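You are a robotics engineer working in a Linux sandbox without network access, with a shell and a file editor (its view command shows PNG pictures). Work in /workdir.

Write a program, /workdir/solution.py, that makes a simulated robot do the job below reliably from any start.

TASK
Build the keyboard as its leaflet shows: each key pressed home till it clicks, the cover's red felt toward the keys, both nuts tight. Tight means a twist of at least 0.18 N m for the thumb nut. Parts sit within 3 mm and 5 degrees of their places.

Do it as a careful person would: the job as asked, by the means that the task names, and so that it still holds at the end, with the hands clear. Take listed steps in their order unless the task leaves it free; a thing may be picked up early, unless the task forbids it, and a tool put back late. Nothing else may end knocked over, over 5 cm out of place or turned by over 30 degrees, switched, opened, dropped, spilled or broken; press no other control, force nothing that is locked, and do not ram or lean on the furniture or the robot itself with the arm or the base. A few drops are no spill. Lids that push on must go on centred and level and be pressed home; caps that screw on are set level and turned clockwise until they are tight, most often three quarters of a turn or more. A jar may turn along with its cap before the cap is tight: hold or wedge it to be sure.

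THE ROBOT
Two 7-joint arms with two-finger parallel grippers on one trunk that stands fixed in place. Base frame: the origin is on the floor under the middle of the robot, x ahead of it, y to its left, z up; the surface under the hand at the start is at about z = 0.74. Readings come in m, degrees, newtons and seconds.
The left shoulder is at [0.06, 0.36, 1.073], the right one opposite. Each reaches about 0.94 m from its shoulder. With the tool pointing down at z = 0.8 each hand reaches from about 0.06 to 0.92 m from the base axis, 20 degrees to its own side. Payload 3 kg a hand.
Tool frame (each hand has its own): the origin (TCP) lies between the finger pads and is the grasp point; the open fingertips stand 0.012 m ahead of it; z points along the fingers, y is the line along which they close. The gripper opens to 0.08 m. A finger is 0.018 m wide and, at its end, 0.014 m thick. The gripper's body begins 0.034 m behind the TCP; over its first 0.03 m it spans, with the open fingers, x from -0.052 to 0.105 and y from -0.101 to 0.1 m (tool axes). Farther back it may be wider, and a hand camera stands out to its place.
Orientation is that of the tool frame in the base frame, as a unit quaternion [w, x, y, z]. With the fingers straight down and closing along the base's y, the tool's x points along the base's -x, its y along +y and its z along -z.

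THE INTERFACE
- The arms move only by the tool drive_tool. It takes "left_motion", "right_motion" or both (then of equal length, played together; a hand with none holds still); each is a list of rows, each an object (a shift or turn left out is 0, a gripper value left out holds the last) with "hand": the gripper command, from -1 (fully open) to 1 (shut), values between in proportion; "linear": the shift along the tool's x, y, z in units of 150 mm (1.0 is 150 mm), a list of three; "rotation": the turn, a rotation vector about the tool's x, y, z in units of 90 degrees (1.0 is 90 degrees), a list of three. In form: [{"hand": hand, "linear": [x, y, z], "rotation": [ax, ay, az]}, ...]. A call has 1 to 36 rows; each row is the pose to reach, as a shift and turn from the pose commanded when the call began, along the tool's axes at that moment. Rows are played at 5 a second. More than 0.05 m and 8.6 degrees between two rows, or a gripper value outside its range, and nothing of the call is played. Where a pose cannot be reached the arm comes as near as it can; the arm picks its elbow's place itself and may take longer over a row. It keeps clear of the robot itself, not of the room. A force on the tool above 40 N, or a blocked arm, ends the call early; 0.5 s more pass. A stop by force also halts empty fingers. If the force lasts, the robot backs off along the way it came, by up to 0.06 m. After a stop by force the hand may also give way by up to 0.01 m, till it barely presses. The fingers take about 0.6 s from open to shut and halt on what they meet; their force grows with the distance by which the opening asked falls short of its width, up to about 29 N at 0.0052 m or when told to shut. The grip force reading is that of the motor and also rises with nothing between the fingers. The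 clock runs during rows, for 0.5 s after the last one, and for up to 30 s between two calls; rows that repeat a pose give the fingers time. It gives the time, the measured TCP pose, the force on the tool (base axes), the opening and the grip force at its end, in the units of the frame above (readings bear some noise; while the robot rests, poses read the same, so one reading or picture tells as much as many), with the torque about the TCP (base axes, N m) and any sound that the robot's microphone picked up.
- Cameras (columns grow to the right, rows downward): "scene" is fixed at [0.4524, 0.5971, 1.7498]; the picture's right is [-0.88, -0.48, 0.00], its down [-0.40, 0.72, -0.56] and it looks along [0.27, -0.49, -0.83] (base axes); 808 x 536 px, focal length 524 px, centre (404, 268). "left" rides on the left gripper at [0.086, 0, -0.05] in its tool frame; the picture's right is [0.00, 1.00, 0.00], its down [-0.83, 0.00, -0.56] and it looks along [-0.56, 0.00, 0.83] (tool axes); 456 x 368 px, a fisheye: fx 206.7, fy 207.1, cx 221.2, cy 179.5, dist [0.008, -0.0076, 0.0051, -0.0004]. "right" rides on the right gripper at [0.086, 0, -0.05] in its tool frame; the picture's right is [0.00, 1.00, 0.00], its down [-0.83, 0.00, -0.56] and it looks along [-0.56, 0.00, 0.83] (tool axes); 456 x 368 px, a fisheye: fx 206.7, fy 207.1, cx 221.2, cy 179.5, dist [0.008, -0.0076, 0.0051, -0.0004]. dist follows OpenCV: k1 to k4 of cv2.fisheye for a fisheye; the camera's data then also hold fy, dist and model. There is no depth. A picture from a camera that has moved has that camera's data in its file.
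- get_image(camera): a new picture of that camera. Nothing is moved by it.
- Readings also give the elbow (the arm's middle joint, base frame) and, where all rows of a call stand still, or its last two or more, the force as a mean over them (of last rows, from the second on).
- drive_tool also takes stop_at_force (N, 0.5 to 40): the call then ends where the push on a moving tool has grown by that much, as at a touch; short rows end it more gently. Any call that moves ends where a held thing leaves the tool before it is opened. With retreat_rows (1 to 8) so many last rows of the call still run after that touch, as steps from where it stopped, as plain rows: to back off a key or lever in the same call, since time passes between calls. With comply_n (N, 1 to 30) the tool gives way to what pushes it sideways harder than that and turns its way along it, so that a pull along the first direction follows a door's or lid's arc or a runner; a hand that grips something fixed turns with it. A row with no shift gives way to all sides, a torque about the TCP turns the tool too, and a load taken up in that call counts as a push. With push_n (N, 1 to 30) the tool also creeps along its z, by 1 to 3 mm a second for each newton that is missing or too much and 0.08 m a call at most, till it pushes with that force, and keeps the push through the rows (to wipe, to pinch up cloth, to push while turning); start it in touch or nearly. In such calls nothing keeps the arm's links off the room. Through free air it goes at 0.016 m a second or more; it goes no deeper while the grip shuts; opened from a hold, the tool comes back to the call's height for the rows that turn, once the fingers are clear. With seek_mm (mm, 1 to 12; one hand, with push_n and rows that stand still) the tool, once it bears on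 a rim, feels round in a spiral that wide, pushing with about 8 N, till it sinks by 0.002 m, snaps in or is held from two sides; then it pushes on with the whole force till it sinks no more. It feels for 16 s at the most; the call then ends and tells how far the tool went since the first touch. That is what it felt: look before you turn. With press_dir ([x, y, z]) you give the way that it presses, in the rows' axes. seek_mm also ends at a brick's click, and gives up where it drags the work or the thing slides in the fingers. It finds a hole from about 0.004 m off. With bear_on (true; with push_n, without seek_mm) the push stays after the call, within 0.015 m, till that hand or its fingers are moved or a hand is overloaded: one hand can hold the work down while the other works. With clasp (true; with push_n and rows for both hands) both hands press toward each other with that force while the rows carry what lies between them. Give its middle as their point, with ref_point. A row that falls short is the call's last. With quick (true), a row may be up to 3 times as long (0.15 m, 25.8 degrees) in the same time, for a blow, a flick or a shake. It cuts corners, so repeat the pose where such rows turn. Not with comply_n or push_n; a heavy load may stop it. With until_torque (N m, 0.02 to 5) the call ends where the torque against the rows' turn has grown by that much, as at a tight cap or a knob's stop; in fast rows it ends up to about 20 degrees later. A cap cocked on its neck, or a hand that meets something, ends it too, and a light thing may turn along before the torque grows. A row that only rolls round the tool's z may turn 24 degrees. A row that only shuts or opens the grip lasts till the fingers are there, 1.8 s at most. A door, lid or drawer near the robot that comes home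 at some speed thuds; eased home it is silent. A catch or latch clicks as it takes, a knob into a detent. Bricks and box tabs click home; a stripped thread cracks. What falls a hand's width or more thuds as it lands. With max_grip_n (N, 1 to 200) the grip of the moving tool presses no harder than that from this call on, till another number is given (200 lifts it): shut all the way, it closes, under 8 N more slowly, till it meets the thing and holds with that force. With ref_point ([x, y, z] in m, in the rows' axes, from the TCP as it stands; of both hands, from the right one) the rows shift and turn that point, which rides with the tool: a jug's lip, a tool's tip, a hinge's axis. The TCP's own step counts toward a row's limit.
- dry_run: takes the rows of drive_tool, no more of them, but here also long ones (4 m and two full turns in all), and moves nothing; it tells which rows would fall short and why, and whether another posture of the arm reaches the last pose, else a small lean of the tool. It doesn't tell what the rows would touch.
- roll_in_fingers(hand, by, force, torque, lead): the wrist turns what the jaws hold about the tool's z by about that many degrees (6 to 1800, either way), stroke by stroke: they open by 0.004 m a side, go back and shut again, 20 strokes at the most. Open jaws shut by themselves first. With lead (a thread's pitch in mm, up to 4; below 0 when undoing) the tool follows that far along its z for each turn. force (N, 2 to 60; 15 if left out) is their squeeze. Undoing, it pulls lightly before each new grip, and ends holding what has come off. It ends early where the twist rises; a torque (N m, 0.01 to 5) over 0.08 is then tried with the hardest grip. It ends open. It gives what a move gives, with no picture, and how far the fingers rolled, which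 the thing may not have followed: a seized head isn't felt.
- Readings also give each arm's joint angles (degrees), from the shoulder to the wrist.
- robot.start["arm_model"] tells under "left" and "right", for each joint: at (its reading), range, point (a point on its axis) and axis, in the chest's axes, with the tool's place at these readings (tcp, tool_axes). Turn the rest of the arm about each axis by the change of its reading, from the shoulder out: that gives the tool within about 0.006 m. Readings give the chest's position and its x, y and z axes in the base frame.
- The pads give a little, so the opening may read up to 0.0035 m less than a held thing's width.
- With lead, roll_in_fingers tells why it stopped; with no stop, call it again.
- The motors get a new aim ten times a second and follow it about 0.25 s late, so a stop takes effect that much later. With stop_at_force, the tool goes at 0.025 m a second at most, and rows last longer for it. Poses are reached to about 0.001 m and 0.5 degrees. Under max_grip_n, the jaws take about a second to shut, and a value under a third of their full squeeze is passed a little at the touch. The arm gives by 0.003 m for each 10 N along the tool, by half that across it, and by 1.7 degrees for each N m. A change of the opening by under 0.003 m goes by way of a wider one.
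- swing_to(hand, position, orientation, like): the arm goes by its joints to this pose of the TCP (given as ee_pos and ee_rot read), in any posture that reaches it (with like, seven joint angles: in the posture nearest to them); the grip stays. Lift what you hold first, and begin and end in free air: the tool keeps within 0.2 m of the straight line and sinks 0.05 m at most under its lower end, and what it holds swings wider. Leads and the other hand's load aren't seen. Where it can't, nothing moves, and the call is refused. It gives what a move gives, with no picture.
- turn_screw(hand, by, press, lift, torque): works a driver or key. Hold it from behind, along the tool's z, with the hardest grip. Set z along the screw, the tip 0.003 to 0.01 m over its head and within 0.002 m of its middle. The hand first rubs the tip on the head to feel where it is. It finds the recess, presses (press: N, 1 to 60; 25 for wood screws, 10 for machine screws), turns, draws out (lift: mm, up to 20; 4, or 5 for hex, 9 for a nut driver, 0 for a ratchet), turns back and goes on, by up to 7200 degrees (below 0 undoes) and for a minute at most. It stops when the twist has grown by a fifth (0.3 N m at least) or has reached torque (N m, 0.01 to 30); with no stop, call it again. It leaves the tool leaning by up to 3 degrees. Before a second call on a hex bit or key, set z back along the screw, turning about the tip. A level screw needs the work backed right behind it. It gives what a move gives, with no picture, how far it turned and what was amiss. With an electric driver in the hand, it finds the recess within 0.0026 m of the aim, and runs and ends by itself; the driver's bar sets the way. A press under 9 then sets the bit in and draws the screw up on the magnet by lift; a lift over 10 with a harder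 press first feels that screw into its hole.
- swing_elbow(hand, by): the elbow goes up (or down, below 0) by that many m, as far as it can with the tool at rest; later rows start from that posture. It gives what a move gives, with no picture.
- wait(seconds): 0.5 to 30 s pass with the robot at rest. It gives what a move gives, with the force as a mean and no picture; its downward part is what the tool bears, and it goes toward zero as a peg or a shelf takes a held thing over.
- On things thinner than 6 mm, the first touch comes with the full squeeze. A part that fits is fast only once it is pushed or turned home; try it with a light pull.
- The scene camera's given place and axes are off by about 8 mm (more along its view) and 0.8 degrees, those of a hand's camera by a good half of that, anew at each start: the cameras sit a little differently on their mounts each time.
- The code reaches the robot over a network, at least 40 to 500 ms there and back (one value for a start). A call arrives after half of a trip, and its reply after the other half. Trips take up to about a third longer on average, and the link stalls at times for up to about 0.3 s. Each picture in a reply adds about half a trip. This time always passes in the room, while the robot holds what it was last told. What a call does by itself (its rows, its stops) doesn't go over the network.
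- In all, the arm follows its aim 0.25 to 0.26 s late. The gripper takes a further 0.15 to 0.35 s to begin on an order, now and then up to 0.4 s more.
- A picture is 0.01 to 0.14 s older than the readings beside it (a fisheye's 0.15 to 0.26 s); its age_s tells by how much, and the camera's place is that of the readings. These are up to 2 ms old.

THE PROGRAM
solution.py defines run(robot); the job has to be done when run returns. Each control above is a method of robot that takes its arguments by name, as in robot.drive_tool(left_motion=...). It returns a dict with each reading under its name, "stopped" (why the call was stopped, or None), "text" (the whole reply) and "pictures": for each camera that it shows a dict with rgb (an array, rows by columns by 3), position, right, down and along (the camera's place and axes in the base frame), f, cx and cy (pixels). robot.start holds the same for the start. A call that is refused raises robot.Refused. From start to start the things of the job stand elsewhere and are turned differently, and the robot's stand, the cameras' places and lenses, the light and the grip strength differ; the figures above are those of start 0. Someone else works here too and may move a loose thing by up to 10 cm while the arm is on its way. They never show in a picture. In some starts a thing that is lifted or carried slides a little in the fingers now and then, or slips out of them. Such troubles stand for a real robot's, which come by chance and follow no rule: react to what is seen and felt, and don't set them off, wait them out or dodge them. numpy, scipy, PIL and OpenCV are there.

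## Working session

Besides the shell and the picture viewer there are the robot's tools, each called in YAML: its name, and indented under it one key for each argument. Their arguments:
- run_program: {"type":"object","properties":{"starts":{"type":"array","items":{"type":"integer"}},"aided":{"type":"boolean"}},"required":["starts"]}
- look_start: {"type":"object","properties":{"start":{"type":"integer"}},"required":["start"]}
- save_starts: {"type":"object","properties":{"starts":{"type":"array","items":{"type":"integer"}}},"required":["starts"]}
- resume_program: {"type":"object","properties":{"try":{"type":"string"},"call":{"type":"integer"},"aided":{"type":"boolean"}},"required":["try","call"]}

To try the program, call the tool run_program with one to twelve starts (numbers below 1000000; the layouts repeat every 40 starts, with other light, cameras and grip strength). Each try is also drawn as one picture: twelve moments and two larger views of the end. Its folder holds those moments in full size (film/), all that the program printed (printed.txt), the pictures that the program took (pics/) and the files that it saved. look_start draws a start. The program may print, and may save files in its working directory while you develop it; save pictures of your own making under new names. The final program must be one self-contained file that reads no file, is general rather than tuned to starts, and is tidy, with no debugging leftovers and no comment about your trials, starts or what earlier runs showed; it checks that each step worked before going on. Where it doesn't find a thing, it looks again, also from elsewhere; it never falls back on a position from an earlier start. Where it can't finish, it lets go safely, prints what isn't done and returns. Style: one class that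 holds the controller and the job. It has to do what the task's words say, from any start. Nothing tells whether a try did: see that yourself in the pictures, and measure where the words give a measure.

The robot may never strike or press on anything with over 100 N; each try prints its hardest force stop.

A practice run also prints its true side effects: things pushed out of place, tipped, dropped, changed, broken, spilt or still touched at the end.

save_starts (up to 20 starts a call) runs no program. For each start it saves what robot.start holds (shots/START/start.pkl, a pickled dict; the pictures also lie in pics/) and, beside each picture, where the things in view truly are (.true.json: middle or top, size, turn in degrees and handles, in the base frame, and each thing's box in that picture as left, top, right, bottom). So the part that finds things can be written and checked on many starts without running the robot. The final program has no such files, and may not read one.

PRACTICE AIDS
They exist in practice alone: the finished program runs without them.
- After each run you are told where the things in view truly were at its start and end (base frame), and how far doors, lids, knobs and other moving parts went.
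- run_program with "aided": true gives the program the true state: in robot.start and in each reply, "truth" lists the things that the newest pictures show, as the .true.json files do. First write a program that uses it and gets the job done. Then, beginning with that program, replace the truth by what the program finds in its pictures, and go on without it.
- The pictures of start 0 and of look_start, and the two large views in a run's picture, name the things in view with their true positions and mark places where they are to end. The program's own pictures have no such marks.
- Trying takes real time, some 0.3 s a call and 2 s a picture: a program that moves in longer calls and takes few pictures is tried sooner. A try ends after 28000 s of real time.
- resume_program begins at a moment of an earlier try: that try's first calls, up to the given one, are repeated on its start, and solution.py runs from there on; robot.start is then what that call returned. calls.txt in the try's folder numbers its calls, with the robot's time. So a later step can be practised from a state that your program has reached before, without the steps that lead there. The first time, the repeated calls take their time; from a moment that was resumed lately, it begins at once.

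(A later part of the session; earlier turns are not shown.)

```bash
cd /workdir; cat src/i_job.py
```

```text
# ---------------------------------------------------------------- the controller and the job

PARKED = {hand: shift([0.38, 0.48 * side, 1.0]) @ POINTING_DOWN for hand, side in SIDE.items()}
# How far above its seat a part first meets the case, and from where down its pins, slot or studs guide it.
ENTRY = {"white": (9.4 * MM, 7.8 * MM), "black": (18 * MM, 16 * MM), "cover": (21 * MM, 14 * MM), "nut": (11 * MM, 7.5 * MM)}
SEARCH_STEPS = np.array([(0, 0, 0), (0, 0, 0), (1.2, 0, 0), (-1.2, 0, 0), (0, 0.9, 0), (0, -0.9, 0)]) * MM
SLOT_STEPS = np.array([(0, -0.5, 0), (0, -0.5, 0), (0, 0.6, 0), (0, -1.6, 0)]) * MM
BLACK_NOSE = np.array([-38.3, 0, -15]) * MM
THREAD_PITCH, THREAD_TURNS, TIGHT = 0.9 * MM, 6.5, 0.28
SURVEY_OFFSETS = ((0, 0), (50, 70), (-50, -70), (60, -40), (-30, 45))


class Setback(Exception):
    """Something did not go as planned; the step may be tried again."""


class Surprise(Setback):
    """A setback that was only seen: the hands have not touched anything."""


class Builder:
    """Drives the robot and keeps track of the case, the loose parts and the steps that are done."""

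    def __init__(self, robot):
        self.robot, self.state = robot, robot.start
        self.mounts = {hand: np.eye(4) for hand in SIDE}
        self.bench = self.anchor = self.case = self.ground = None
        self.loose, self.seated, self.lost_at = [], [], []
        # Poses at which a part turned out not to be, at which one could not be got at, and at which the tool did badly.
        self.doubted, self.stuck, self.misses = [], [], []
        self.held = self.dropped = None
        self.unlatched, self.clicked = 0, False
        self.survey_offsets = itertools.cycle(SURVEY_OFFSETS)

    # ------------------------------------------------------------ readings and plain moves

    def tool(self, hand):
        w, x, y, z = self.state[f"{hand}_ee_rot"]
        pose = shift(self.state[f"{hand}_ee_pos"])
        pose[:3, :3] = Rotation.from_quat([x, y, z, w]).as_matrix()
        return pose

    def width(self, hand):
        return self.state[f"{hand}_width"]

    def rows(self, hand, poses):
        steps = inverse(self.tool(hand)) @ np.array(poses)
        return [{"linear": (step[:3, 3] / 0.15).tolist(), "rotation": (turn_of(step) / 90).tolist()} for step in steps]

    def command(self, control, **arguments):
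        """Calls one of the robot's controls and heeds what it heard and felt; says whether it was stopped early."""
        try:
            self.state = control(**arguments)
        except self.robot.Refused as refusal:
            raise Setback(f"the robot refused a move ({refusal})") from None
        heard, held = str(self.state.get("heard")), self.held
        self.unlatched = max(self.unlatched + heard.count("pop") - heard.count("snap"), 0)
        self.clicked |= "snap" in heard
        if held and self.width(held.hand) < held.width - 3.5 * MM:
            self.lost_at.append(self.tool(held.hand)[:3, 3])
            self.held, self.dropped = None, held.name
            raise Setback(f"the {held.name} left the fingers")
        return bool(self.state.get("stopped"))

    def drive(self, hand, rows, **options):
        return self.command(self.robot.drive_tool, **{f"{hand}_motion": rows}, **options)

    def open_to(self, hand, opening, **options):
        self.drive(hand, [{"hand": float(np.clip(1 - 2 * opening / OPEN, -1, 1))}], **options)

    def glide(self, hand, target):
        """Moves through free air, starting and ending softly."""
        path = way_points(hand, self.tool(hand), target)
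        degrees = sum(gap(a, b)[1] for a, b in zip(path, path[1:]))
        for end in (path[len(path) // 2], target) if degrees > 165 else (target,):
            distance, turned = gap(self.tool(hand), end)
            shares = np.linspace(0, 1, 2 + int(1.5 * max(distance / 0.07, turned / 17, 0.7)))[1:]
            rows = self.rows(hand, between(hand, self.tool(hand), end, shares ** 2 * (3 - 2 * shares)))
            if self.drive(hand, rows + rows[-1:] * 3, quick=True):
                raise Setback(f"the {hand} arm was stopped on its way")
        if np.greater(gap(self.tool(hand), target), (12 * MM, 5)).any():
            raise Setback(f"the {hand} arm fell short")

    def align(self, hand, target, tolerance):
        """Takes out what is left between the tool and a near pose."""
        for _ in range(4):
            distance, degrees = gap(self.tool(hand), target)
            if distance < tolerance and degrees < tolerance / MM:
                return
            share = 0.7 if distance < 2 * MM else 1
            self.drive(hand, self.rows(hand, between(hand, self.tool(hand), target, [share] * 2)))

    def feel(self, hand, offset, force, pace=2.5 * MM, slow_for=15 * MM):
        """Shifts the tool, the last part slowly, and stops at a touch; says whether it touched."""
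        length = np.linalg.norm(offset)
        fast = max(length - slow_for, 0)
        marks = np.concatenate([np.linspace(0, fast, 1 + int(np.ceil(fast / (5 * MM))))[1:],
                                np.linspace(fast, length, 2 + int((length - fast) / pace))[1:], [length]])
        poses = [shift(unit(offset) * mark) @ self.tool(hand) for mark in marks]
        return self.drive(hand, self.rows(hand, poses), stop_at_force=force)

    def ease(self, hand, target, pace, force=3):
        """Moves the tool slowly to a near pose and stops at a light touch; says whether it touched."""
        distance, degrees = gap(self.tool(hand), target)
        shares = np.linspace(0, 1, 2 + min(int(max(distance, degrees * MM) / pace), 33))[1:]
        return self.drive(hand, self.rows(hand, between(hand, self.tool(hand), target, [*shares, 1])), stop_at_force=force)

    def rise(self, hand, offset):
        """Takes the tool straight away from where it worked."""
        self.glide(hand, shift(offset) @ self.tool(hand))

    def can_follow(self, hand, corners):
        """Whether the arm can go through the given poses from where it is."""
        poses = [self.tool(hand)]
        for corner in corners:
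            poses += list(between(hand, poses[-1], corner, (0.25, 0.5, 0.75, 1)))
        rows, last = self.rows(hand, poses[1:]), np.zeros(3)
        for row in rows:
            rotation = np.array(row["rotation"])
            last = min(rotation, rotation - 4 * unit(rotation), key=lambda r: np.linalg.norm(r - last))
            row["rotation"] = last.tolist()
        try:
            return f"{hand} hand would fall short" not in self.robot.dry_run(**{f"{hand}_motion": rows})
        except self.robot.Refused:
            return False

    def route(self, hand, start, target, chart):
        load = carry(self.held.pose, KINDS[self.held.name].shape.points) if self.held and self.held.hand == hand else None
        return find_route(chart, hand, start, target, self.width(hand), load)

    def travel(self, hand, target):
        """Brings the tool to a pose by a way that is clear of all that is known."""
        self.clear_other(hand)
        corners = self.route(hand, self.tool(hand), target, self.chart())
        if corners is None:
            raise Setback(f"no free way for the {hand} hand")
        for corner in corners:
            self.glide(hand, corner)

    def park(self, hand):
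        if gap(self.tool(hand), PARKED[hand])[0] > 0.02:
            for corner in self.route(hand, self.tool(hand), PARKED[hand], self.chart()) or [
                    shift([-0.05, 0, 0.08]) @ self.tool(hand), PARKED[hand]]:
                self.glide(hand, corner)

    def clear_other(self, hand):
        self.park("left" if hand == "right" else "right")

    # ------------------------------------------------------------ what is where

    def built(self):
        """The solids of the case and of what is already in it."""
        return [(CASE, self.case)] + [(KINDS[name].shape, self.case @ seat) for name, seat in self.seated]

    def assembly(self):
        """The same as one solid, in the axes of the case."""
        return assembled([(CASE, np.eye(4))] + [(KINDS[name].shape, seat) for name, seat in self.seated])

    def bulk(self):
        return [(CASE_BULK, self.case)] + self.built()[1:]

    def others(self, without=None):
        return [(KINDS[part.name].shape, part.pose) for part in self.loose if part is not without]

    def solids(self, without=None):
        return self.built() + [(BOARD, self.bench)] + self.others(without)

    def fixtures(self):
        """What may hide a loose part, other than loose parts."""
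        return self.bulk() + [(STAND, self.bench), (BOARD, shift(-2 * MM * Z) @ self.bench)]

    def blockers(self, point, without=None):
        near = [(shape, pose) for shape, pose in self.others(without) if np.linalg.norm(pose[:3, 3] - point) < 0.15]
        return self.fixtures() + near

    def chart(self, without=None, steps=None):
        """The heights of all things but one, with the given steps taken as done."""
        members = [(FURNITURE, self.bench), (CASE_BULK, self.case)]
        members += [(KINDS[name].shape, self.case @ seat) for name, seat in (self.seated if steps is None else steps)]
        shunned = [pose[:3, 3] for pose in self.stuck + self.doubted * any(self.missing().values())]
        return make_chart(draw_heights(members + self.others(without)), self.bench, shunned)

    def neighbours(self, part, within):
        """The loose parts that come near a part, the nearest first."""
        found = [(apart(KINDS[other.name].shape, other.pose, part), other) for other in self.loose if other is not part]
        return [other for distance, other in sorted(found, key=lambda each: each[0]) if distance < within]

    def times_stuck(self, part):
        return sum(gap(part.pose, pose)[0] < 10 * MM for pose in self.stuck)

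    def missing(self):
        """How many parts of each family are neither in place nor known to lie anywhere."""
        names = [name for name, _ in self.seated] + [part.name for part in self.loose]
        return {family: sum(name in NAMES[family] for name, _ in STEPS) - sum(name in NAMES[family] for name in names)
                for family in FOOTPRINTS}

    # ------------------------------------------------------------ looking

    def photograph(self, hand):
        """Takes a picture once the arm has come to rest."""
        for _ in range(4):
            before = self.tool(hand)
            self.command(self.robot.wait, seconds=0.5)
            if np.less(gap(before, self.tool(hand)), (0.6 * MM, 0.2)).all():
                break
        picture = self.robot.get_image(camera=hand)["pictures"][hand]
        return make_view(picture, self.mounts[hand], self.tool(hand), self.width(hand))

    def look(self, hands, point, toward, distance, yaw=None):
        """Takes a picture of a point from about a direction, with the hand that does it best; or None."""
        chart, options = self.chart(), []
        for hand in hands:
            idle = gap(self.tool(hand), PARKED[hand])[0] < 0.02
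            options += [(cost + idle, hand, tool) for cost, tool in itertools.islice(
                view_options(chart, hand, self.tool(hand), point, toward, distance, yaw), 12)]
        for _, hand, tool in sorted(options, key=lambda option: option[0]):
            corners = self.route(hand, self.tool(hand), tool, chart)
            self.clear_other(hand)
            if corners and self.can_follow(hand, corners):
                for corner in corners:
                    self.glide(hand, corner)
                if self.width(hand) < OPEN - 4 * MM:
                    self.open_to(hand, OPEN)
                return self.photograph(hand)
        return None

    def find_case(self):
        """Looks for the case from where the hands are, and then from other places."""
        spots = []
        for x in (0.48, 0.56, 0.4, 0.62, 0.5):
            spots += [spot_case(self.photograph(hand), np.array([0.7, 0, CASE_Z]), 0.16, 0.3) for hand in SIDE]
            spots.sort(key=lambda spot: spot.score)
            if (spots[-1].score > 0.3 or len(spots) > 4) and self.measure_case(spots.pop().pose):
                return
            for hand, side in SIDE.items():
                self.glide(hand, shift([x, 0.22 * side, 1.0]) @ POINTING_DOWN)
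        raise Setback("the case was not found")

    def measure_case(self, guess):
        """Measures the case, and with it how each camera really sits on its hand; says whether it was there."""
        self.bench, self.case, sightings = guess, guess, []
        for hand, side in SIDE.items():
            for yaw, distance in ((0, 0.19), (-80 * side, 0.17), (-35 * side, 0.21), (30 * side, 0.2)):
                if sum(sighting[0] == hand for sighting in sightings) < 3:
                    view = self.look([hand], carry(guess, 20 * MM * Y), turn(Z, yaw)[:3, :3] @ [-0.45, 0, 1], distance, yaw)
                    borne, pose = sight_case(view, guess) if view else (0, None)
                    if borne > 0.42:
                        sightings.append((hand, view.given, inverse(view.pose) @ pose))
        if {sighting[0] for sighting in sightings} != set(SIDE):
            for hand in SIDE:
                self.park(hand)
            return False
        self.case, self.mounts = solve_mounts(sightings, guess)
        self.bench = self.anchor = self.case
        self.ground = draw_heights([(BOARD, self.bench)])
        return True

    def check_case(self):
        """Looks at the case with a free hand, and finds it again if it has been moved."""
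        hands = [hand for hand in SIDE if not self.held or hand != self.held.hand]
        views = self.weighed([self.look(hands, carry(self.case, 20 * MM * Y), [-0.6, side, 1], 0.21) for side in (0.3, -0.3)])
        borne, pose = resight_case(views, self.assembly(), self.case) if views else (0, None)
        if borne > 0.42:
            self.case = self.anchor = pose

    def weighed(self, views):
        """The views that could be taken, each with its evidence of loose parts."""
        views = [view for view in views if view]
        for view in views:
            weigh_evidence(view, self.bench, self.bulk())
        return views

    def finds(self, views, grid, wanted, without=None):
        known = [part for part in self.loose if part is not without]
        found = search(views, grid, self.ground, self.fixtures(), known, wanted) if views else []
        return [part for part in found if part.borne > 0.8 * SURE[KINDS[part.name].family]
                or all(gap(part.pose, pose)[0] > 10 * MM for pose in self.doubted)]

    def survey(self):
        """Looks over the whole table for the parts that are missing, from other places each time."""
        views, offset = [], next(self.survey_offsets)
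        for hand, side in SIDE.items():
            for x, y in ((50, 85), (50, 250), (50, 410), (-185, 410), (-185, 250), (-185, 85)):
                point = carry(self.bench, np.array([x + offset[0], 20 + side * y + offset[1], -14]) * MM)
                views.append(self.look([hand], point, [-0.45, 0, 1], 0.23, yaw=0))
< truncated lines 288-601 >
...ts seat; gives the tool's pose that would put it there."""
        held, hand = self.held, self.held.hand
        for _ in range(2):
            self.sight_seat(self.sight_load())
            part = inverse(self.case) @ self.tool(hand) @ held.pose
            target = self.case @ seat @ turn(Z, heading(part[:3, 0]) if held.name == "nut" else 0) @ inverse(held.pose)
            if np.less(gap(self.tool(hand), hover @ target), (5 * MM, 3)).all():
                break
            self.glide(hand, hover @ target)
        return target

    def lower_in(self, seat):
        """Lowers the held part into its place as far as the fingers can go; gives how far above its seat it then is."""
        held, hand, black = self.held, self.held.hand, self.held.name == "black key"
        entry, caught = ENTRY[KINDS[held.name].family]
        hover = shift(max(entry + 9 * MM, 24 * MM) * Z)
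        self.travel(hand, hover @ self.seat_pose(seat))
        for step in SLOT_STEPS if black else SEARCH_STEPS:
            target = self.aim(shift(step) @ seat, hover)
            lift = release_height(self.chart(), target[None], held.width)[0]
            if lift > caught + 0.4 * MM:
                raise Setback(f"the {held.name} sits too deep in the fingers")
            if black:
                self.slot_in(hand, target, lift)
            else:
                self.align(hand, hover @ target, 1.5 * MM)
                self.drop_in(hand, target, lift)
            if step.any() and held.name in ("nut", "cover") and self.tool(hand)[2, 3] - target[2, 3] > caught:
                self.drive(hand, [{}] * 2, push_n=6, seek_mm=3, press_dir=(-self.tool(hand)[2, :3]).tolist())
            height = self.tool(hand)[2, 3] - target[2, 3]
            if height < max(lift + 0.4 * MM, caught) and gap(self.tool(hand), target)[1] < 2.5:
                return height
            if not black and 0.8 * MM < height - entry < 4 * MM:
                held.gripped = shift((entry - height) * self.tool(hand)[2, :3]) @ held.pose
            self.rise(hand, max(hover[2, 3] - height, 0) * Z)
            self.glide(hand, hover @ target)
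        raise Setback(f"the {held.name} does not go into its place")

    def press(self, name, seat, force):
        """Presses a part down with the shut fingers; gives how far above its seat it stays."""
        chart, options = self.chart(), []
        top = KINDS[name].shape.corners[:, 2].max()
        places = ((0, -4), (-30, -4), (-38, 0)) if KINDS[name].family == "white" else ((0, 0),)
        for (rank, place), yaw, pitch, hand in itertools.product(enumerate(places), (0, 180, 90, -90), PITCHES[:9], SIDE):
            tip = np.array([9 * np.sign(-pitch), 0, 12.4]) * MM
            tool = (self.case @ seat @ shift([place[0] * MM, place[1] * MM, top]) @ turn(Z, yaw)
                    @ POINTING_DOWN @ turn(Y, pitch) @ shift(-tip))
            distance, degrees = gap(tool, self.tool(hand))
            options.append((arm_strain(hand, tool[None])[0] + abs(pitch) / 16 + 2 * rank + 3 * (yaw % 180 > 0)
                            + distance / 0.15 + degrees / 90, hand, tool))
        for cost, hand, tool in sorted(options, key=lambda option: option[0]):
            if cost < np.inf and room(chart, (shift(2 * MM * Z) @ tool)[None], 0)[0] > 0.5 * MM:
                self.open_to(hand, 0)
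                self.travel(hand, shift(16 * MM * Z) @ tool)
                touched = self.feel(hand, -(19 + 0.4 * force) * MM * Z, force, pace=1.2 * MM, slow_for=12 * MM)
                height = self.tool(hand)[2, 3] - tool[2, 3]
                self.rise(hand, 30 * MM * Z)
                return height if touched else -np.inf
        raise Setback(f"no way to press the {name}")

    def press_home(self, part, seat):
        """Presses a part that lies on its seat, and makes sure that it is all the way down."""
        part.inspected, height = False, self.press(part.name, seat, 7)
        if HOME < height < 4 * MM:
            height = self.press(part.name, seat, 15)
        if abs(height) > HOME:
            part.pose = shift(np.clip(height, 0, 12 * MM) * Z) @ self.case @ seat
            raise Setback(f"the {part.name} is not home")
        if part.name == "no-notch key" and not self.clicked:
            self.press(part.name, seat, 15)
        if part.name == "no-notch key" and not self.clicked:
            part.pose, part.inspected = self.case @ seat @ turn(Z, 180), True
            raise Setback(f"the {part.name} does not click this way round")
        self.forget(part)

    def latch_keys(self):
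        """Presses the keys again, the latest first, while one has not clicked or has popped up again."""
        for name, seat in self.seated[::-1]:
            if self.unlatched and name.endswith("key"):
                self.press(name, seat, 15)
        if self.unlatched:
            print("A key is down but was not heard to click.")
        self.unlatched = 0

    def turning_range(self, hand, axis):
        """How far the tool can go round a stud from where it is: clockwise and back, in degrees."""
        chart, tool, limits = self.chart(), self.tool(hand), []
        for way in (-1, 1):
            spins = way * np.arange(0, 331, 10)
            tools = np.array([shift(axis) @ turn(Z, spin) @ shift(-axis) @ tool for spin in spins])
            good = (arm_strain(hand, tools) < np.inf) & (room(chart, tools, 34 * MM) > 0) & (abs(wrist_roll(hand, tools)) < 125)
            limits.append(spins[max(np.argmin(np.append(good[1:], False)), 0)])
        return limits

    def swing(self, hand, axis, degrees, pace, lead=0.0, **options):
        """Turns the tool about an upright axis, pace degrees a row; says whether it was stopped."""
        spins = np.linspace(0, degrees, 2 + int(abs(degrees) / pace))[1:]
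        poses = [shift(axis + lead * spin / 360 * Z) @ turn(Z, spin) @ shift(-axis) @ self.tool(hand) for spin in spins]
        return self.drive(hand, self.rows(hand, poses + poses[-1:]), **options)

    def screw_down(self, seat, travel):
        """Turns the held nut clockwise, stroke by stroke, till it is tight; it has about travel to go down.

        It is run down with a light grip, and tightened with a firm one till the twist stops three strokes in a row.
        """
        hand, axis = self.held.hand, (self.case @ seat)[:3, 3]
        start, opening = self.tool(hand), self.held.width + 9 * MM
        low, high = self.turning_range(hand, axis)
        high = min(high, max(low + 180, 0))
        low, spin, turned, firm, stops = max(low, high - 180), 0, 0, False, 0
        if high - low < 20:
            self.rise(hand, 30 * MM * Z)
            raise Setback("there is no room to turn the nut with this grip")
        while True:
            self.open_to(hand, 0, max_grip_n=200 if firm else 12)
            if not self.held and abs(self.width(hand) - 24.5 * MM) > 3.5 * MM:
                self.open_to(hand, opening)
                self.rise(hand, 30 * MM * Z)
                raise Setback("the nut is not on its stud")
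            before = self.tool(hand)
            if firm:
                growth = max(TIGHT - self.state[f"{hand}_moment"][2], 0.1)
                stopped = self.swing(hand, axis, max(low - spin, -100), 3, until_torque=growth)
            else:
                stopped = self.swing(hand, axis, low - spin, 16, THREAD_PITCH, quick=True, until_torque=0.1)
            stroke = (upright_yaw(before) - upright_yaw(self.tool(hand)) + 10) % 360 - 10
            turned, stops = turned + stroke, stops + 1 if firm and stopped else 0
            firm = stopped or turned > THREAD_TURNS * 360
            if self.held:
                part = self.let_go(9 * MM, self.case @ seat, perched=True)
            else:
                self.open_to(hand, opening)
            if stops == 3 or turned > 2 * THREAD_TURNS * 360:
                self.rise(hand, 30 * MM * Z)
                if stops < 3:
                    raise Setback("the nut does not get tight")
                return part
            if self.swing(hand, axis, high - spin + stroke, 22, quick=True):
                raise Setback("the fingers met something beside the nut")
            spin, sunk = high, min(THREAD_PITCH * turned / 360, travel)
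            self.align(hand, shift(axis - sunk * Z) @ turn(Z, spin) @ shift(-axis) @ start, 0.9 * MM)

    def install(self, name, seat):
        """Puts the held part in its place and makes sure that it is home."""
        hand, height = self.held.hand, self.lower_in(seat)
        if name == "nut":
            part = self.screw_down(seat, height)
        else:
            part = self.let_go(RELEASE, self.case @ seat, perched=True)
            self.rise(hand, 18 * MM * Z)
        self.press_home(part, seat)

    def finish_in_place(self, part, seat):
        """Brings a part home that already lies over its pins or its stud."""
        if part.name == "nut":
            move = self.choose_move(part, seat)
            if move is None or move.goal is not None:
                raise Setback("no way to grip the nut on its stud")
            self.grip(part, move)
            part = self.screw_down(seat, max(part.pose[2, 3] - (self.case @ seat)[2, 3], 0))
        self.press_home(part, seat)

    # ------------------------------------------------------------ the job

    def next_part(self, name):
        """The loose part that is most likely of the named kind, looked at closely."""
        def doubt(part):
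            margin = part.score - part.rivals[name].score if name in part.rivals else 0.3 * (part.name != name)
            return (not part.perched, margin * (1 if part.inspected else 0.2) + 0.001 * (part.name != name),
                    self.times_stuck(part), np.linalg.norm(part.pose[:3, 3] - self.case[:3, 3]))

        while True:
            parts = [part for part in self.loose if KINDS[part.name].family == KINDS[name].family]
            if not parts or (self.dropped and self.missing()[KINDS[self.dropped].family] > 0):
                raise Surprise(f"a {name} is missing")
            part = min(parts, key=doubt)
            if part.inspected:
                part.name, part.pose = name, part.rivals[name].pose if part.name != name else part.pose
                return part
            self.inspect(part)

    def hemmed_in(self):
        """The parts on the case, and those behind it that could not be fetched once the keys before them are in."""
        found = []
        for part in self.loose:
            if (part.perched or carry(inverse(self.case), part.pose[:3, 3])[0] > 0.08) and self.times_stuck(part) < 4:
                index = last_step(part.name)
                scene = Record(chart=self.chart(part, STEPS[:index]), thorough=False)
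                if part.perched or not any(good_moves(scene, part.name, part.pose, self.case @ STEPS[index][1])):
                    found.append((part, self.case @ STEPS[index][1]))
        return found

    def back_off(self, hand):
        """Takes a hand away from what it is close to, and sets a twisted arm straight."""
        chart, ways = self.chart(), (Z, unit(Z - self.case[:3, 0]), unit(0.2 * Z - self.case[:3, 0]))
        tools = np.array([shift(length * MM * way) @ self.tool(hand) for length in (0, 40, 80, 130) for way in ways])
        clear = np.flatnonzero(room(chart, tools, self.width(hand)) > 12 * MM)
        if len(clear) and clear[0]:
            self.glide(hand, tools[clear[0]])
        if abs(self.state[f"{hand}_joint angles"][4]) > 110:
            self.rise(hand, np.array([-0.08, 0, 0.12]))
            self.command(self.robot.swing_to, hand=hand, position=PARKED[hand][:3, 3].tolist(),
                         orientation=[0, 0, 1, 0], like=self.robot.start[f"{hand}_joint angles"])

    def recover(self, setback):
        """Gets back to a state from which the job can go on, with both hands empty."""
        for attempt in range(4):
            print(f"Setback: {setback}")
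            try:
                if not attempt and not isinstance(setback, Surprise):
                    for hand in SIDE:
                        self.back_off(hand)
                    self.check_case()
                if self.held and attempt < 2:
                    self.put_aside()
                elif self.held:
                    hand = self.held.hand
                    self.feel(hand, -0.12 * Z, 3)
                    self.let_go(10 * MM, self.tool(hand) @ self.held.pose, perched=True)
                for hand in SIDE:
                    self.back_off(hand)
                return self.look_for_missing(rounds=1)
            except Setback as another:
                setback = another

    def make_room(self):
        """Brings the parts that are hard to get at into the open while the case is still empty."""
        for attempt in range(18):
            parts = self.hemmed_in()
            if not parts:
                return
            part, seat = parts[attempt // 3 % len(parts)]
            try:
                if not part.inspected:
                    self.inspect(part)
                self.carry_on(part, seat, direct=False)
                if any(other is part for other in self.loose):
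                    self.inspect(part)
            except Setback as setback:
                self.recover(setback)

    def lies_over(self, part, seat):
        offset = inverse(self.case @ seat) @ part.pose
        if part.name == "nut":
            return np.linalg.norm(offset[:2, 3]) < 3 * MM and angle(offset[:3, 2], Z) < 10
        return np.less(gap(offset, np.eye(4)), (5 * MM, 3)).all()

    def do_step(self, name, seat):
        self.unlatched, self.clicked, tries_in_place = int(name.endswith("key")), False, 0
        for _ in range(30):
            try:
                part = self.next_part(name)
                tries_in_place = (tries_in_place + 1) % 3 if self.lies_over(part, seat) else 0
                if tries_in_place:
                    self.finish_in_place(part, seat)
                elif self.carry_on(part, self.case @ seat):
                    self.install(name, seat)
                else:
                    continue
                self.seated.append((name, seat))
                self.dropped = None
                return
            except Setback as setback:
                self.recover(setback)
        raise Setback(f"gave up on the {name}")

    def build(self):
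        try:
            self.find_case()
            self.look_for_missing(rounds=3)
            self.make_room()
            for name, seat in STEPS:
                self.do_step(name, seat)
                self.latch_keys()
        except Setback as setback:
            print(f"Stopped: {setback}. Not done: {', '.join(name for name, _ in STEPS[len(self.seated):])}.")
        for hand in SIDE:
            try:
                self.park(hand)
            except Setback as setback:
                print(f"Setback: {setback}")


def run(robot):
    Builder(robot).build()
```

```bash
cd /workdir; sed -n 283,605p src/i_job.py
```

```text
        views, offset = [], next(self.survey_offsets)
        for hand, side in SIDE.items():
            for x, y in ((50, 85), (50, 250), (50, 410), (-185, 410), (-185, 250), (-185, 85)):
                point = carry(self.bench, np.array([x + offset[0], 20 + side * y + offset[1], -14]) * MM)
                views.append(self.look([hand], point, [-0.45, 0, 1], 0.23, yaw=0))
        grid = carry(self.bench, plan_grid(np.array([-0.07, 0.02, 0]), 0.33, 0.58, 2 * MM))
        self.take_in(self.finds(self.weighed(views), grid, self.missing()))

    def search_case(self):
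        """Looks for the dropped part on the case."""
        middle = carry(self.case, np.array([10, 20, 15]) * MM)
        views = self.weighed([self.look(SIDE, middle + 0.06 * np.multiply(toward, [0, 1, 0]), toward, 0.17)
                              for toward in ([-0.6, 0.3, 1], [0.25, 0.5, 1], [-0.6, -0.3, 1], [0.25, -0.5, 1])])
        part = views and find_perched(views, self.dropped, middle, 0.15, 0.2, self.solids())
        if part:
            self.loose.append(part)

    def look_for_missing(self, rounds):
        """Looks where things went missing, then on the case, and then everywhere."""
        places, self.lost_at = self.lost_at, []
        for place, toward in itertools.product(places, ([-0.3, 0, 1], [-0.3, 0.5, 1], [-0.3, -0.5, 1])):
            if any(self.missing().values()):
                point = place * [1, 1, 0] + BOARD_Z * Z
                views = self.weighed([self.look(SIDE, point, toward, 0.23)])
                self.take_in(self.finds(views, plan_grid(point, 0.22, 0.22, 2 * MM), self.missing()))
        if self.dropped and self.missing()[KINDS[self.dropped].family]:
            self.search_case()
        for _ in range(rounds):
            if any(self.missing().values()):
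                self.survey()

    def take_in(self, parts):
        """Adds parts to the known ones; those that the pictures leave in doubt get a closer look at once."""
        self.loose += parts
        for part in parts:
            if part.borne < 1.1 * SURE[KINDS[part.name].family] or part.inside < 0.5:
                with contextlib.suppress(Setback):
                    self.inspect(part)

    def forget(self, part):
        self.loose = [other for other in self.loose if other is not part]

    def lose(self, part):
        """Gives up a part's place as wrong; it is to be looked for again."""
        self.forget(part)
        self.doubted.append(part.pose)
        self.lost_at.append(part.pose[:3, 3])

    def check_neighbours(self, views, part):
        """Makes sure that the other parts in view are still where they were."""
        gone = [other for other in self.loose if other is not part and has_gone(views, other)
                and all(gap(other.pose, pose)[0] > 4 * MM for pose in self.doubted)]
        for other in gone:
            self.lose(other)
        if gone:
            raise Surprise(f"a {gone[0].name} has been moved")

    def inspect(self, part):
        """Looks at a part closely from two sides, or from more if in doubt, to be sure what it is and how it lies."""
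        kind, point, views, found = KINDS[part.name], part.pose[:3, 3], [], []
        yaw, sure = heading(long_axis(kind, part.pose)), SURE[kind.family]
        by_case = apart(CASE_BULK, self.case, part) < 8 * MM
        perched = part.perched or (by_case and self.dropped in NAMES[kind.family])
        grounds = [self.ground, draw_heights(self.solids(part))] if by_case or self.neighbours(part, 3 * MM) else [self.ground]
        for stage in range(3):
            sides = viewing_sides(kind, found[0].pose if found and stage == 2 else part.pose)[stage]
            more = self.weighed([self.look(SIDE, point, Z + 0.55 * side, 0.11 + 0.45 * kind.size.max()) for side in sides])
            if not more:
                continue
            views += more
            found = [identify(views, kind.family, point, yaw, ground, self.blockers(point, part), part) for ground in grounds]
            if max(each.borne for each in found) < 0.55 and not part.perched:
                found += self.finds(views, plan_grid(point, 0.11, 0.11, 2 * MM), {kind.family: 1}, part)
            found = sorted([each for each in found if credible(each) and each.borne > 0.6 * sure], key=lambda each: -each.score)
            if not perched and (not found or (found[0].borne > sure and found[0].lead > 0.03)):
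                break
        if perched and views:
            name = self.dropped if self.dropped in NAMES[kind.family] else part.name
            found += filter(None, [find_perched(views, name, point, 0.09, 0.09, self.solids(part), [part.pose])])
        found = [each for each in found if all(gap(each.pose, pose)[0] > 9 * MM for _, pose in self.others(part))]
        if not found:
            self.lose(part)
            raise Surprise(f"the {part.name} is no longer where it was")
        best = max(found, key=lambda each: each.score - 0.08 * each.perched)
        if best.name == "no-notch key" and best.pose[:3, 0] @ part.pose[:3, 0] < 0:
            best.pose = best.pose @ turn(Z, 180)
        vars(part).update(vars(best), inspected=True, views=views)
        self.check_neighbours(views, part)

    def confirm(self, hand, part):
        """Checks from above a part that it still lies as it did; gives the small change of its pose."""
        view, = self.weighed([self.photograph(hand)])
        blockers = self.blockers(part.pose[:3, 3], part)
        alone = fit_resting([view], part.name, part.pose, self.ground, blockers)
        if has_gone([view], part) or np.greater(gap(alone, part.pose), (3 * MM, 6 if part.name != "nut" else 180)).any():
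            part.inspected = False
            raise Surprise(f"the {part.name} has been moved")
        self.check_neighbours([view], part)
        before, part.pose = part.pose, fit_resting(part.views + [view], part.name, part.pose, self.ground, blockers)
        return shift(part.pose[:3, 3] - before[:3, 3]) if part.name == "nut" else part.pose @ inverse(before)

    def sight_load(self, just_taken=False):
        """Measures how the held part sits in the fingers; gives the picture."""
        held = self.held
        view, narrower, firmness = self.photograph(held.hand), held.width - self.width(held.hand), 0.15
        if held.name == "black key" and held.width < 13 * MM and narrower > 0.45 * MM:
            # Its sides taper toward the top, so the opening tells how far it has sunk.
            held.gripped = shift(-5 * narrower * view.tool[2, :3]) @ held.gripped
            held.width, firmness = held.width - narrower, 0
        held.pose, slid = fit_held(view, held.name, held.gripped, just_taken, firmness)
        if slid:
            held.gripped = held.pose
        return view

    def sight_seat(self, view):
        """Measures the case again, in the same picture as the part over it."""
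        shape, blockers = self.assembly(), [(KINDS[self.held.name].shape, view.tool @ self.held.pose)]
        pose = fit([view], shape, self.case, (3, 3, 0.25, 0.2, 0.2, 1), (6, 4, 3, 2, 1.5), blockers, prior=self.anchor)
        if support([view], shape, pose, blockers)[0] < 0.38:
            raise Setback("the case is not where it was")
        self.case = pose

    # ------------------------------------------------------------ handling a part

    def choose_move(self, part, seat, direct=True):
        """The best move for a part that the arm can really make, or None."""
        scene, chart = Record(chart=self.chart(part), thorough=True), self.chart()
        moves = (move for move in good_moves(scene, part.name, part.pose, seat, direct)
                 if all(np.greater(gap(move.tool, miss), (6 * MM, 12)).any() for miss in self.misses[-4:]))
        for move in itertools.islice(moves, 14):
            hand, hover, above = move.hand, shift(move.lift) @ move.tool, shift(40 * MM * Z) @ move.release
            corners = find_route(chart, hand, self.tool(hand), hover, move.opening)
            self.clear_other(hand)
            if corners and self.can_follow(hand, corners + [move.tool, hover, above, move.release]):
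                return move
        return None

    def shy_away(self, hand, tool, lift, part):
        """Gives up a way to a part on which the hand has touched something, and looks at what lies beside it."""
        self.misses.append(tool)
        self.glide(hand, shift(lift) @ tool)
        for other in self.neighbours(part, 30 * MM):
            with contextlib.suppress(Setback):
                self.inspect(other)
        raise Setback(f"the hand touched something on its way to the {part.name}")

    def grip(self, part, move):
        """Comes down on a part and shuts the fingers on it."""
        hand, grips = move.hand, grips_of(part.name)
        self.travel(hand, shift(move.lift) @ move.tool)
        tool = self.confirm(hand, part) @ move.tool
        self.open_to(hand, move.opening)
        self.align(hand, shift(move.lift) @ tool, 1.2 * MM)
        touched = self.feel(hand, -move.lift, 4)
        part.inspected = False
        if touched and gap(self.tool(hand), tool)[0] > 2 * MM:
            self.shy_away(hand, tool, move.lift, part)
        if not touched:
            self.align(hand, tool, 0.8 * MM)
        self.open_to(hand, 0, max_grip_n=200)
        if not -3 * MM < self.width(hand) - grips.width[move.index] < 1.5 * MM:
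            self.misses.append(tool)
            self.open_to(hand, move.opening)
            self.rise(hand, move.lift)
            raise Setback(f"the fingers did not get the {part.name} squarely")
        self.forget(part)
        miss = inverse(tool) @ self.tool(hand)
        pose = inverse(grips.pose[move.index] @ shift(miss[:3, 3] * [1, 0, 1]) @ turn(Y, turn_of(miss)[1]))
        self.held = Record(hand=hand, name=part.name, width=self.width(hand), pose=pose, gripped=pose)

    def pick(self, part, move):
        self.grip(part, move)
        hand, clear = move.hand, shift(move.lift) @ self.tool(move.hand)
        if part.perched and self.feel(hand, 14 * MM * Z, 8, pace=2 * MM):
            self.let_go(RELEASE, part.pose, perched=True)
            self.glide(hand, clear)
            raise Setback(f"the {part.name} is stuck")
        self.glide(hand, clear)
        self.sight_load(just_taken=True)

    def let_go(self, spare, pose, perched=False):
        """Opens the fingers on the held part, which from then on counts as lying at a pose."""
        held, self.held = self.held, None
        part = Record(name=held.name, pose=pose, inside=0.8, inspected=False, perched=perched, rivals={}, views=[])
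        self.loose.append(part)
        if perched:
            self.dropped = held.name
        self.open_to(held.hand, held.width + spare)
        return part

    def set_down(self, goal, posed):
        """Lets the held part down till it stands as posed, from where it is to come to rest at goal."""
        held = self.held
        self.travel(held.hand, shift(30 * MM * Z) @ posed @ inverse(held.pose))
        self.sight_load()
        self.glide(held.hand, shift(12 * MM * Z) @ posed @ inverse(held.pose))
        self.feel(held.hand, -16 * MM * Z, 2, pace=1.2 * MM, slow_for=10 * MM)
        part = self.let_go(10 * MM, goal)
        lift = way_out(self.chart(part), held.hand, self.tool(held.hand), self.width(held.hand), KINDS[part.name].shape, goal)
        self.rise(held.hand, 55 * MM * Z if lift is None else lift)

    def put_aside(self):
        """Sets the held part down on the nearest free spot, whichever way it can."""
        held, scene = self.held, Record(chart=self.chart())
        grip, near = inverse(held.pose), self.tool(held.hand)[:3, 3]
        as_held = spun(np.eye(4), self.tool(held.hand) @ held.pose)
        rests = RESTS[KINDS[held.name].family] + [(rest, 0) for rest in (turn(X, 90), turn(X, -90), turn(X, 180), as_held)]
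        for rest, slack in rests:
            goals, tools, costs = set_down_options(scene, held.name, held.hand, rest, slack, [grip], held.width, near)
            if (rest @ grip)[2, 2] < -0.45 and costs.min(initial=np.inf) < np.inf:
                return self.set_down(goals[costs.argmin()], tools[costs.argmin(), 0] @ held.pose)
        raise Setback(f"no place to set the {held.name} down")

    def make_move(self, part, move):
        self.pick(part, move)
        if move.goal is not None:
            self.set_down(move.goal, move.release @ inverse(grips_of(part.name).pose[move.index]))

    def clear_around(self, part):
        """Takes the nearest neighbour that can be gripped away from a part."""
        for other in self.neighbours(part, 0.09):
            self.inspect(other)
            move = self.choose_move(other, self.case @ STEPS[last_step(other.name)][1], direct=False)
            if move:
                return self.make_move(other, move)

    def nudge(self, part):
        """Pushes a part a little way toward where it can be gripped."""
        push = best_push(Record(chart=self.chart(part), misses=self.misses[-4:]), part.name, part.pose)
        if push is None:
            self.stuck.append(part.pose)
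            part.inspected = False
            if part.borne < 0.8 * SURE[KINDS[part.name].family] or part.perched:
                self.lose(part)
            elif self.times_stuck(part) > 1:
                self.clear_around(part)
            raise Surprise(f"no way to get at the {part.name}")
        hand = push.hand
        self.travel(hand, shift(push.lift) @ push.tool)
        tool = self.confirm(hand, part) @ push.tool
        self.open_to(hand, push.opening)
        self.align(hand, shift(push.lift) @ tool, 1.2 * MM)
        part.inspected = False
        if self.feel(hand, -push.lift, 4) and gap(self.tool(hand), tool)[0] > 3 * MM:
            self.shy_away(hand, tool, push.lift, part)
        if push.manner != "drag":
            self.align(hand, tool, 0.8 * MM)
            self.feel(hand, push.stroke, 6, pace=4 * MM)
            self.feel(hand, -3 * MM * push.way, 6)
        elif self.feel(hand, -5 * MM * Z, 3, pace=MM):
            poses = [shift(share * push.stroke) @ self.tool(hand) for share in np.linspace(-0.1, 1, 23).clip(0)]
            self.drive(hand, self.rows(hand, poses), push_n=4, press_dir=(-self.tool(hand)[2, :3]).tolist())
        part.pose = push.outcome if push.length <= LONGEST_PUSH else shift(LONGEST_PUSH * push.way) @ part.pose
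        self.rise(hand, push.lift)

    def carry_on(self, part, seat, direct=True):
        """Makes one move with a part; says whether it is now held ready for its seat."""
        move = self.choose_move(part, seat, direct)
        if move is None:
            self.nudge(part)
        else:
            self.make_move(part, move)
        return self.held is not None

    # ------------------------------------------------------------ putting a part in its place

    def seat_pose(self, seat):
        """The tool's pose with the held part in its seat."""
        held, grip = self.held, inverse(self.held.pose)
        if held.name == "nut":
            spin = seat_options(Record(chart=self.chart()), "nut", self.case @ seat, grip[None], np.array([held.width]))[held.hand][1][0]
            seat = seat @ turn(Z, spin)
        return self.case @ seat @ grip

    def sink(self, hand, target):
        """Lets the tool down gently to a pose, yielding to what guides it; says whether it got there."""
        for _ in range(5):
            before = self.tool(hand)[:3, 3]
            stopped, way = self.ease(hand, target, 0.7 * MM), target[:3, 3] - before
            done = self.tool(hand)[:3, 3] - before
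            if not stopped or done[2] - way[2] < 0.5 * MM:
                return True
            if done[2] > -0.4 * MM:
                break
            force = np.array(self.state[f"{hand}_wrist_force"]) * [1, 1, 0]
            aside = 0.7 * MM * unit(force) * (np.linalg.norm(force) > 1.5)
            target = shift(done - way * done[2] / way[2] + aside) @ target
            if aside.any():
                self.drive(hand, self.rows(hand, [shift(aside) @ self.tool(hand)]))
        return False

    def drop_in(self, hand, target, lift):
        """Lets the held part straight down over its pins or studs."""
        over = shift((ENTRY[KINDS[self.held.name].family][0] + 3 * MM) * Z) @ target
        if not self.feel(hand, over[:3, 3] - self.tool(hand)[:3, 3], 3, pace=1.5 * MM, slow_for=8 * MM):
            self.align(hand, over, 0.7 * MM)
            self.sink(hand, shift(lift * Z) @ target)

    def slot_in(self, hand, target, lift):
        """Dips a black key's nose into its slot, feels for the slot's front end, and lets the tail down from there."""
        rearward, nose = self.case[:3, 0], carry(target @ self.held.pose, BLACK_NOSE)
        tipped = shift(nose) @ turn(self.case[:3, 1], -7) @ shift(-nose) @ target
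        over = shift(3 * MM * rearward + 21 * MM * Z) @ tipped
        if self.ease(hand, over, 1.5 * MM):
            return
        for aside in np.outer((0, -0.8, 0.8), MM * self.case[:3, 1]):
            self.align(hand, shift(aside) @ over, 0.6 * MM)
            self.ease(hand, shift(aside - 7 * MM * Z) @ over, 0.55 * MM, force=2)
            if over[2, 3] - self.tool(hand)[2, 3] > 5.3 * MM:
                break
        else:
            return
        if self.ease(hand, shift(aside - 7 * MM * Z - 10 * MM * rearward) @ over, 0.4 * MM):
            target = shift(aside + ((self.tool(hand) - tipped)[:3, 3] @ rearward + 1.5 * MM) * rearward) @ target
            if self.sink(hand, shift(max(lift, 14 * MM) * Z) @ target) and lift < 13 * MM:
                self.sink(hand, shift(lift * Z) @ target)

    def aim(self, seat, hover):
        """Looks at the held part over its seat; gives the tool's pose that would put it there."""
        held, hand = self.held, self.held.hand
        for _ in range(2):
            self.sight_seat(self.sight_load())
            part = inverse(self.case) @ self.tool(hand) @ held.pose
```

```bash
cd /workdir; W=200 ./lg 021_start10 660 900 | head -90
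```

```text
 1111.5 #665 confirm = [0 0.3 0.3 0 0 0] 
 1119.0 #668  l 7 sf [862.8 66.4 778.9] yaw 6 lean 24 F [-0.1, -0.4, 0.4] M -0.01 w 0.1 j5 2 STOP row 6 (left hand): force
 1125.8 #670 inspect <black key [832.6 70.7 757.8 -72.4 -64.2 64.3] sc 0.66 b 0.53 in 0.56 ar 0.11 ld 0.09 riv | d [-25.4 2.7 -0.2] yaw 179 tilt 90/90>
 1138.0 #680 SETBACK in inspect: the black key is no longer where it was
 1138.0 #680 recover the black key is no longer where it was
 1138.0 #680 look_for_missing 
 1147.8 #684 inspect <black key [706.4 -128.4 757.9 87.5 25 25] sc 0.85 b 0.67 in 0.70 ar 0.10 ld 0.06 riv | d [-0.6 1.6 -0.1] yaw -178 tilt 90/90>
 1164.6 #694 inspect = None <black key [707.8 -130.5 757.7 87.8 23.3 23.2] sc 0.70 b 0.57 in 0.68 ar 0.23 ld 0.08 riv | d [0.8 -0.5 -0.3] yaw 180 tilt 90/90> cpu 3
 1164.6 #695 choose_move = <move right [708 -130.9 768.7] yaw -60 lean 48 op 80 tw 0 n 2 cost 5.4 -> [638.8 -156.9 771.1] yaw 150 lean 28> 
 1164.6 #695 pick <black key [707.8 -130.5 757.7 87.8 23.3 23.2] sc 0.70 b 0.57 in 0.68 ar 0.23 ld 0.08 riv | d [0.8 -0.5 -0.3] yaw 180 tilt 90/90> <move right [708 -130.9 768.7] yaw -60 lean 48 op 80
 1172.7 #698 confirm = [0.4 0.4 -0.4 0 0 0] 
 1184.0 #706 fit_held 0.51 [0.1 -0.4 0.4 0 0 0] | d [0.5 -1.2 -1] yaw 117 tilt 90/90
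 1184.0 #706 set_down [629.7 -151.6 767 0 0 -120] [629.7 -151.6 767.9 8.5 -14.6 -119.3]
 1192.7 #710 fit_held 0.44 [0.1 1 -1.3 0 0 0] | d [0.7 -0.5 0.3] yaw 0 tilt 14/14
 1197.4 #712  r 12 sf [637.8 -157.1 772.4] yaw 150 lean 28 F [-0.6, -0.2, -0.4] M -0.02 w 76.9 j5 -54 STOP row 9 (right hand): force
 1200.4 #714 inspect <black key [597.2 -96.7 767 0 0 -136.9] sc 0.74 b 0.55 in 0.78 ar 0.13 ld 0.05 riv | d [0.2 -0.7 0] yaw 0 tilt 0/0>
 1219.8 #724 SETBACK in inspect: a black key has been moved
 1219.8 #724 recover a black key has been moved
 1219.8 #724 look_for_missing 
 1246.9 #730 choose_move = <move left [600.6 -93.5 779.8] yaw -137 lean 0 op 27 tw 0 n 1 cost 1.0 -> [726.3 28.6 793.8] yaw -0 lean 0> 
 1246.9 #730 pick <black key [597.7 -96.2 766.9 0 0.1 -137.1] sc 0.69 b 0.48 in 0.79 ar 0.10 ld 0.06 riv | d [0.7 -0.2 -0.1] yaw -0 tilt 0/0> <move left [600.6 -93.5 779.8] yaw -137 lean 0 op 27 tw 0 
 1252.2 #733 confirm = [-1.4 -8.9 -0.2 0 0 0.9] 
 1264.6 #742 fit_held 0.84 [0.3 0.3 0.1 0 0.2 -0.1] | d [-0.2 -0.9 0.4] yaw -0 tilt 0/0
 1264.6 #742 lower_in [21.5 0 15 0 0 0]
 1274.1 #747 fit_held 0.68 [0.9 0.4 0 0 0 -0.1] | d [0.4 0.5 0.1] yaw -0 tilt 0/1
 1274.1 #747 sight_seat = None [0.6 0.7 0 0 0 0] 
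 1280.9 #751  l 14 sf [727.2 28.9 815.5] yaw -0 lean 7 F [0.0, -0.4, 0.7] M 0.01 w 11.8 j5 2 STOP row 5 (left hand): force
 1284.4 #753  l 14 sf [727.6 26.6 815.3] yaw -0 lean 7 F [1.0, -0.1, 0.4] M -0.02 w 11.8 j5 3 STOP row 10 (left hand): force
 1292.5 #756  l 26 sf [722.9 29.1 811.7] yaw -0 lean 7 F [0.6, -0.1, 0.7] M -0.01 w 11.8 j5 3 STOP row 16 (left hand): force
 1298.5 #758  l 17 sf [727.7 28.5 800.8] yaw -0 lean 0 F [-0.7, 0.6, 1.0] M -0.03 w 11.8 j5 4 STOP row 13 (left hand): force
 1300.6 #759  l 7 sf [727.7 28.6 796.7] yaw -0 lean 0 F [-1.3, 0.0, 0.2] M 0.01 w 11.8 j5 4 STOP row 7 (left hand): force
 1300.6 #759 lower_in = 0.0033 
 1303.4 #761 press black key [21.5 0 15 0 0 0] 7
 1309.1 #764  l 14 sf [732.3 28.1 808.2] yaw -0 lean 0 F [1.1, 0.4, 0.5] M 0.01 w 0.0 j5 4 HEARD snap STOP row 11 (left hand): force
 1310.7 #765 press = 0.0004 
 1310.7 #765 do_step black key [21.5 -47 15 0 0 0]
 1310.7 #765 inspect <black key [629.7 -151.6 767 0 0 -120] sc 0.00 b 0.00 in 0.80 ar 0.00 ld 0.00 riv | d [-3.3 2.4 0] yaw 0 tilt 0/0>
 1325.5 #775 SETBACK in inspect: the black key is no longer where it was
 1325.5 #775 recover the black key is no longer where it was
 1325.5 #775 look_for_missing 
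 1350.2 #784 inspect <black key [628.9 -151 766.5 89.4 -156.2 0] sc 0.73 b 0.55 in 0.72 ar 0.10 ld 0.04 riv | d [-4.1 3 -0.5] yaw -0 tilt 180/0>
 1378.8 #801 SETBACK in inspect: the black key is no longer where it was
 1378.8 #801 recover the black key is no longer where it was
 1378.8 #801 look_for_missing 
 1393.6 #805 inspect <black key [632.2 -152.4 767 0 0 -120] sc 0.64 b 0.44 in 0.79 ar 0.12 ld 0.01 riv | d [-0.8 1.6 0] yaw 0 tilt 0/0>
 1426.7 #823 SETBACK in inspect: the black key is no longer where it was
 1443.6 #829 inspect <black key [630.3 -151.5 767 133.6 73.5 18.9] sc 0.84 b 0.68 in 0.89 ar 0.18 ld 0.00 riv | d [-2.7 2.5 0] yaw 177 tilt 150/0>
 1482.2 #847 SETBACK in inspect: the black key is no longer where it was
 1482.2 #847 recover the black key is no longer where it was
 1482.2 #847 look_for_missing 
 1514.4 #855 inspect <black key [635.2 -155.5 757.9 -51.4 91.7 -91.7] sc 0.71 b 0.50 in 0.74 ar 0.06 ld 0.00 riv | d [2.2 -1.5 -9.1] yaw -1 tilt 90/0>
 1526.1 #863 SETBACK in inspect: the black key is no longer where it was
 1526.1 #863 recover the black key is no longer where it was
 1526.1 #863 look_for_missing 
 1538.8 #867 inspect <black key [632.6 -155.2 766.5 -90.6 155.5 0] sc 0.61 b 0.45 in 0.70 ar 0.16 ld 0.00 riv | d [-0.4 -1.2 -0.5] yaw 0 tilt 180/0>
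 1574.2 #885 SETBACK in inspect: the black key is no longer where it was
 1600.1 #890 inspect <black key [631.1 -152 767 -79.6 140.4 -37.8] sc 0.78 b 0.64 in 0.83 ar 0.18 ld 0.01 riv | d [-1.9 2 0] yaw -1 tilt 150/0>
```

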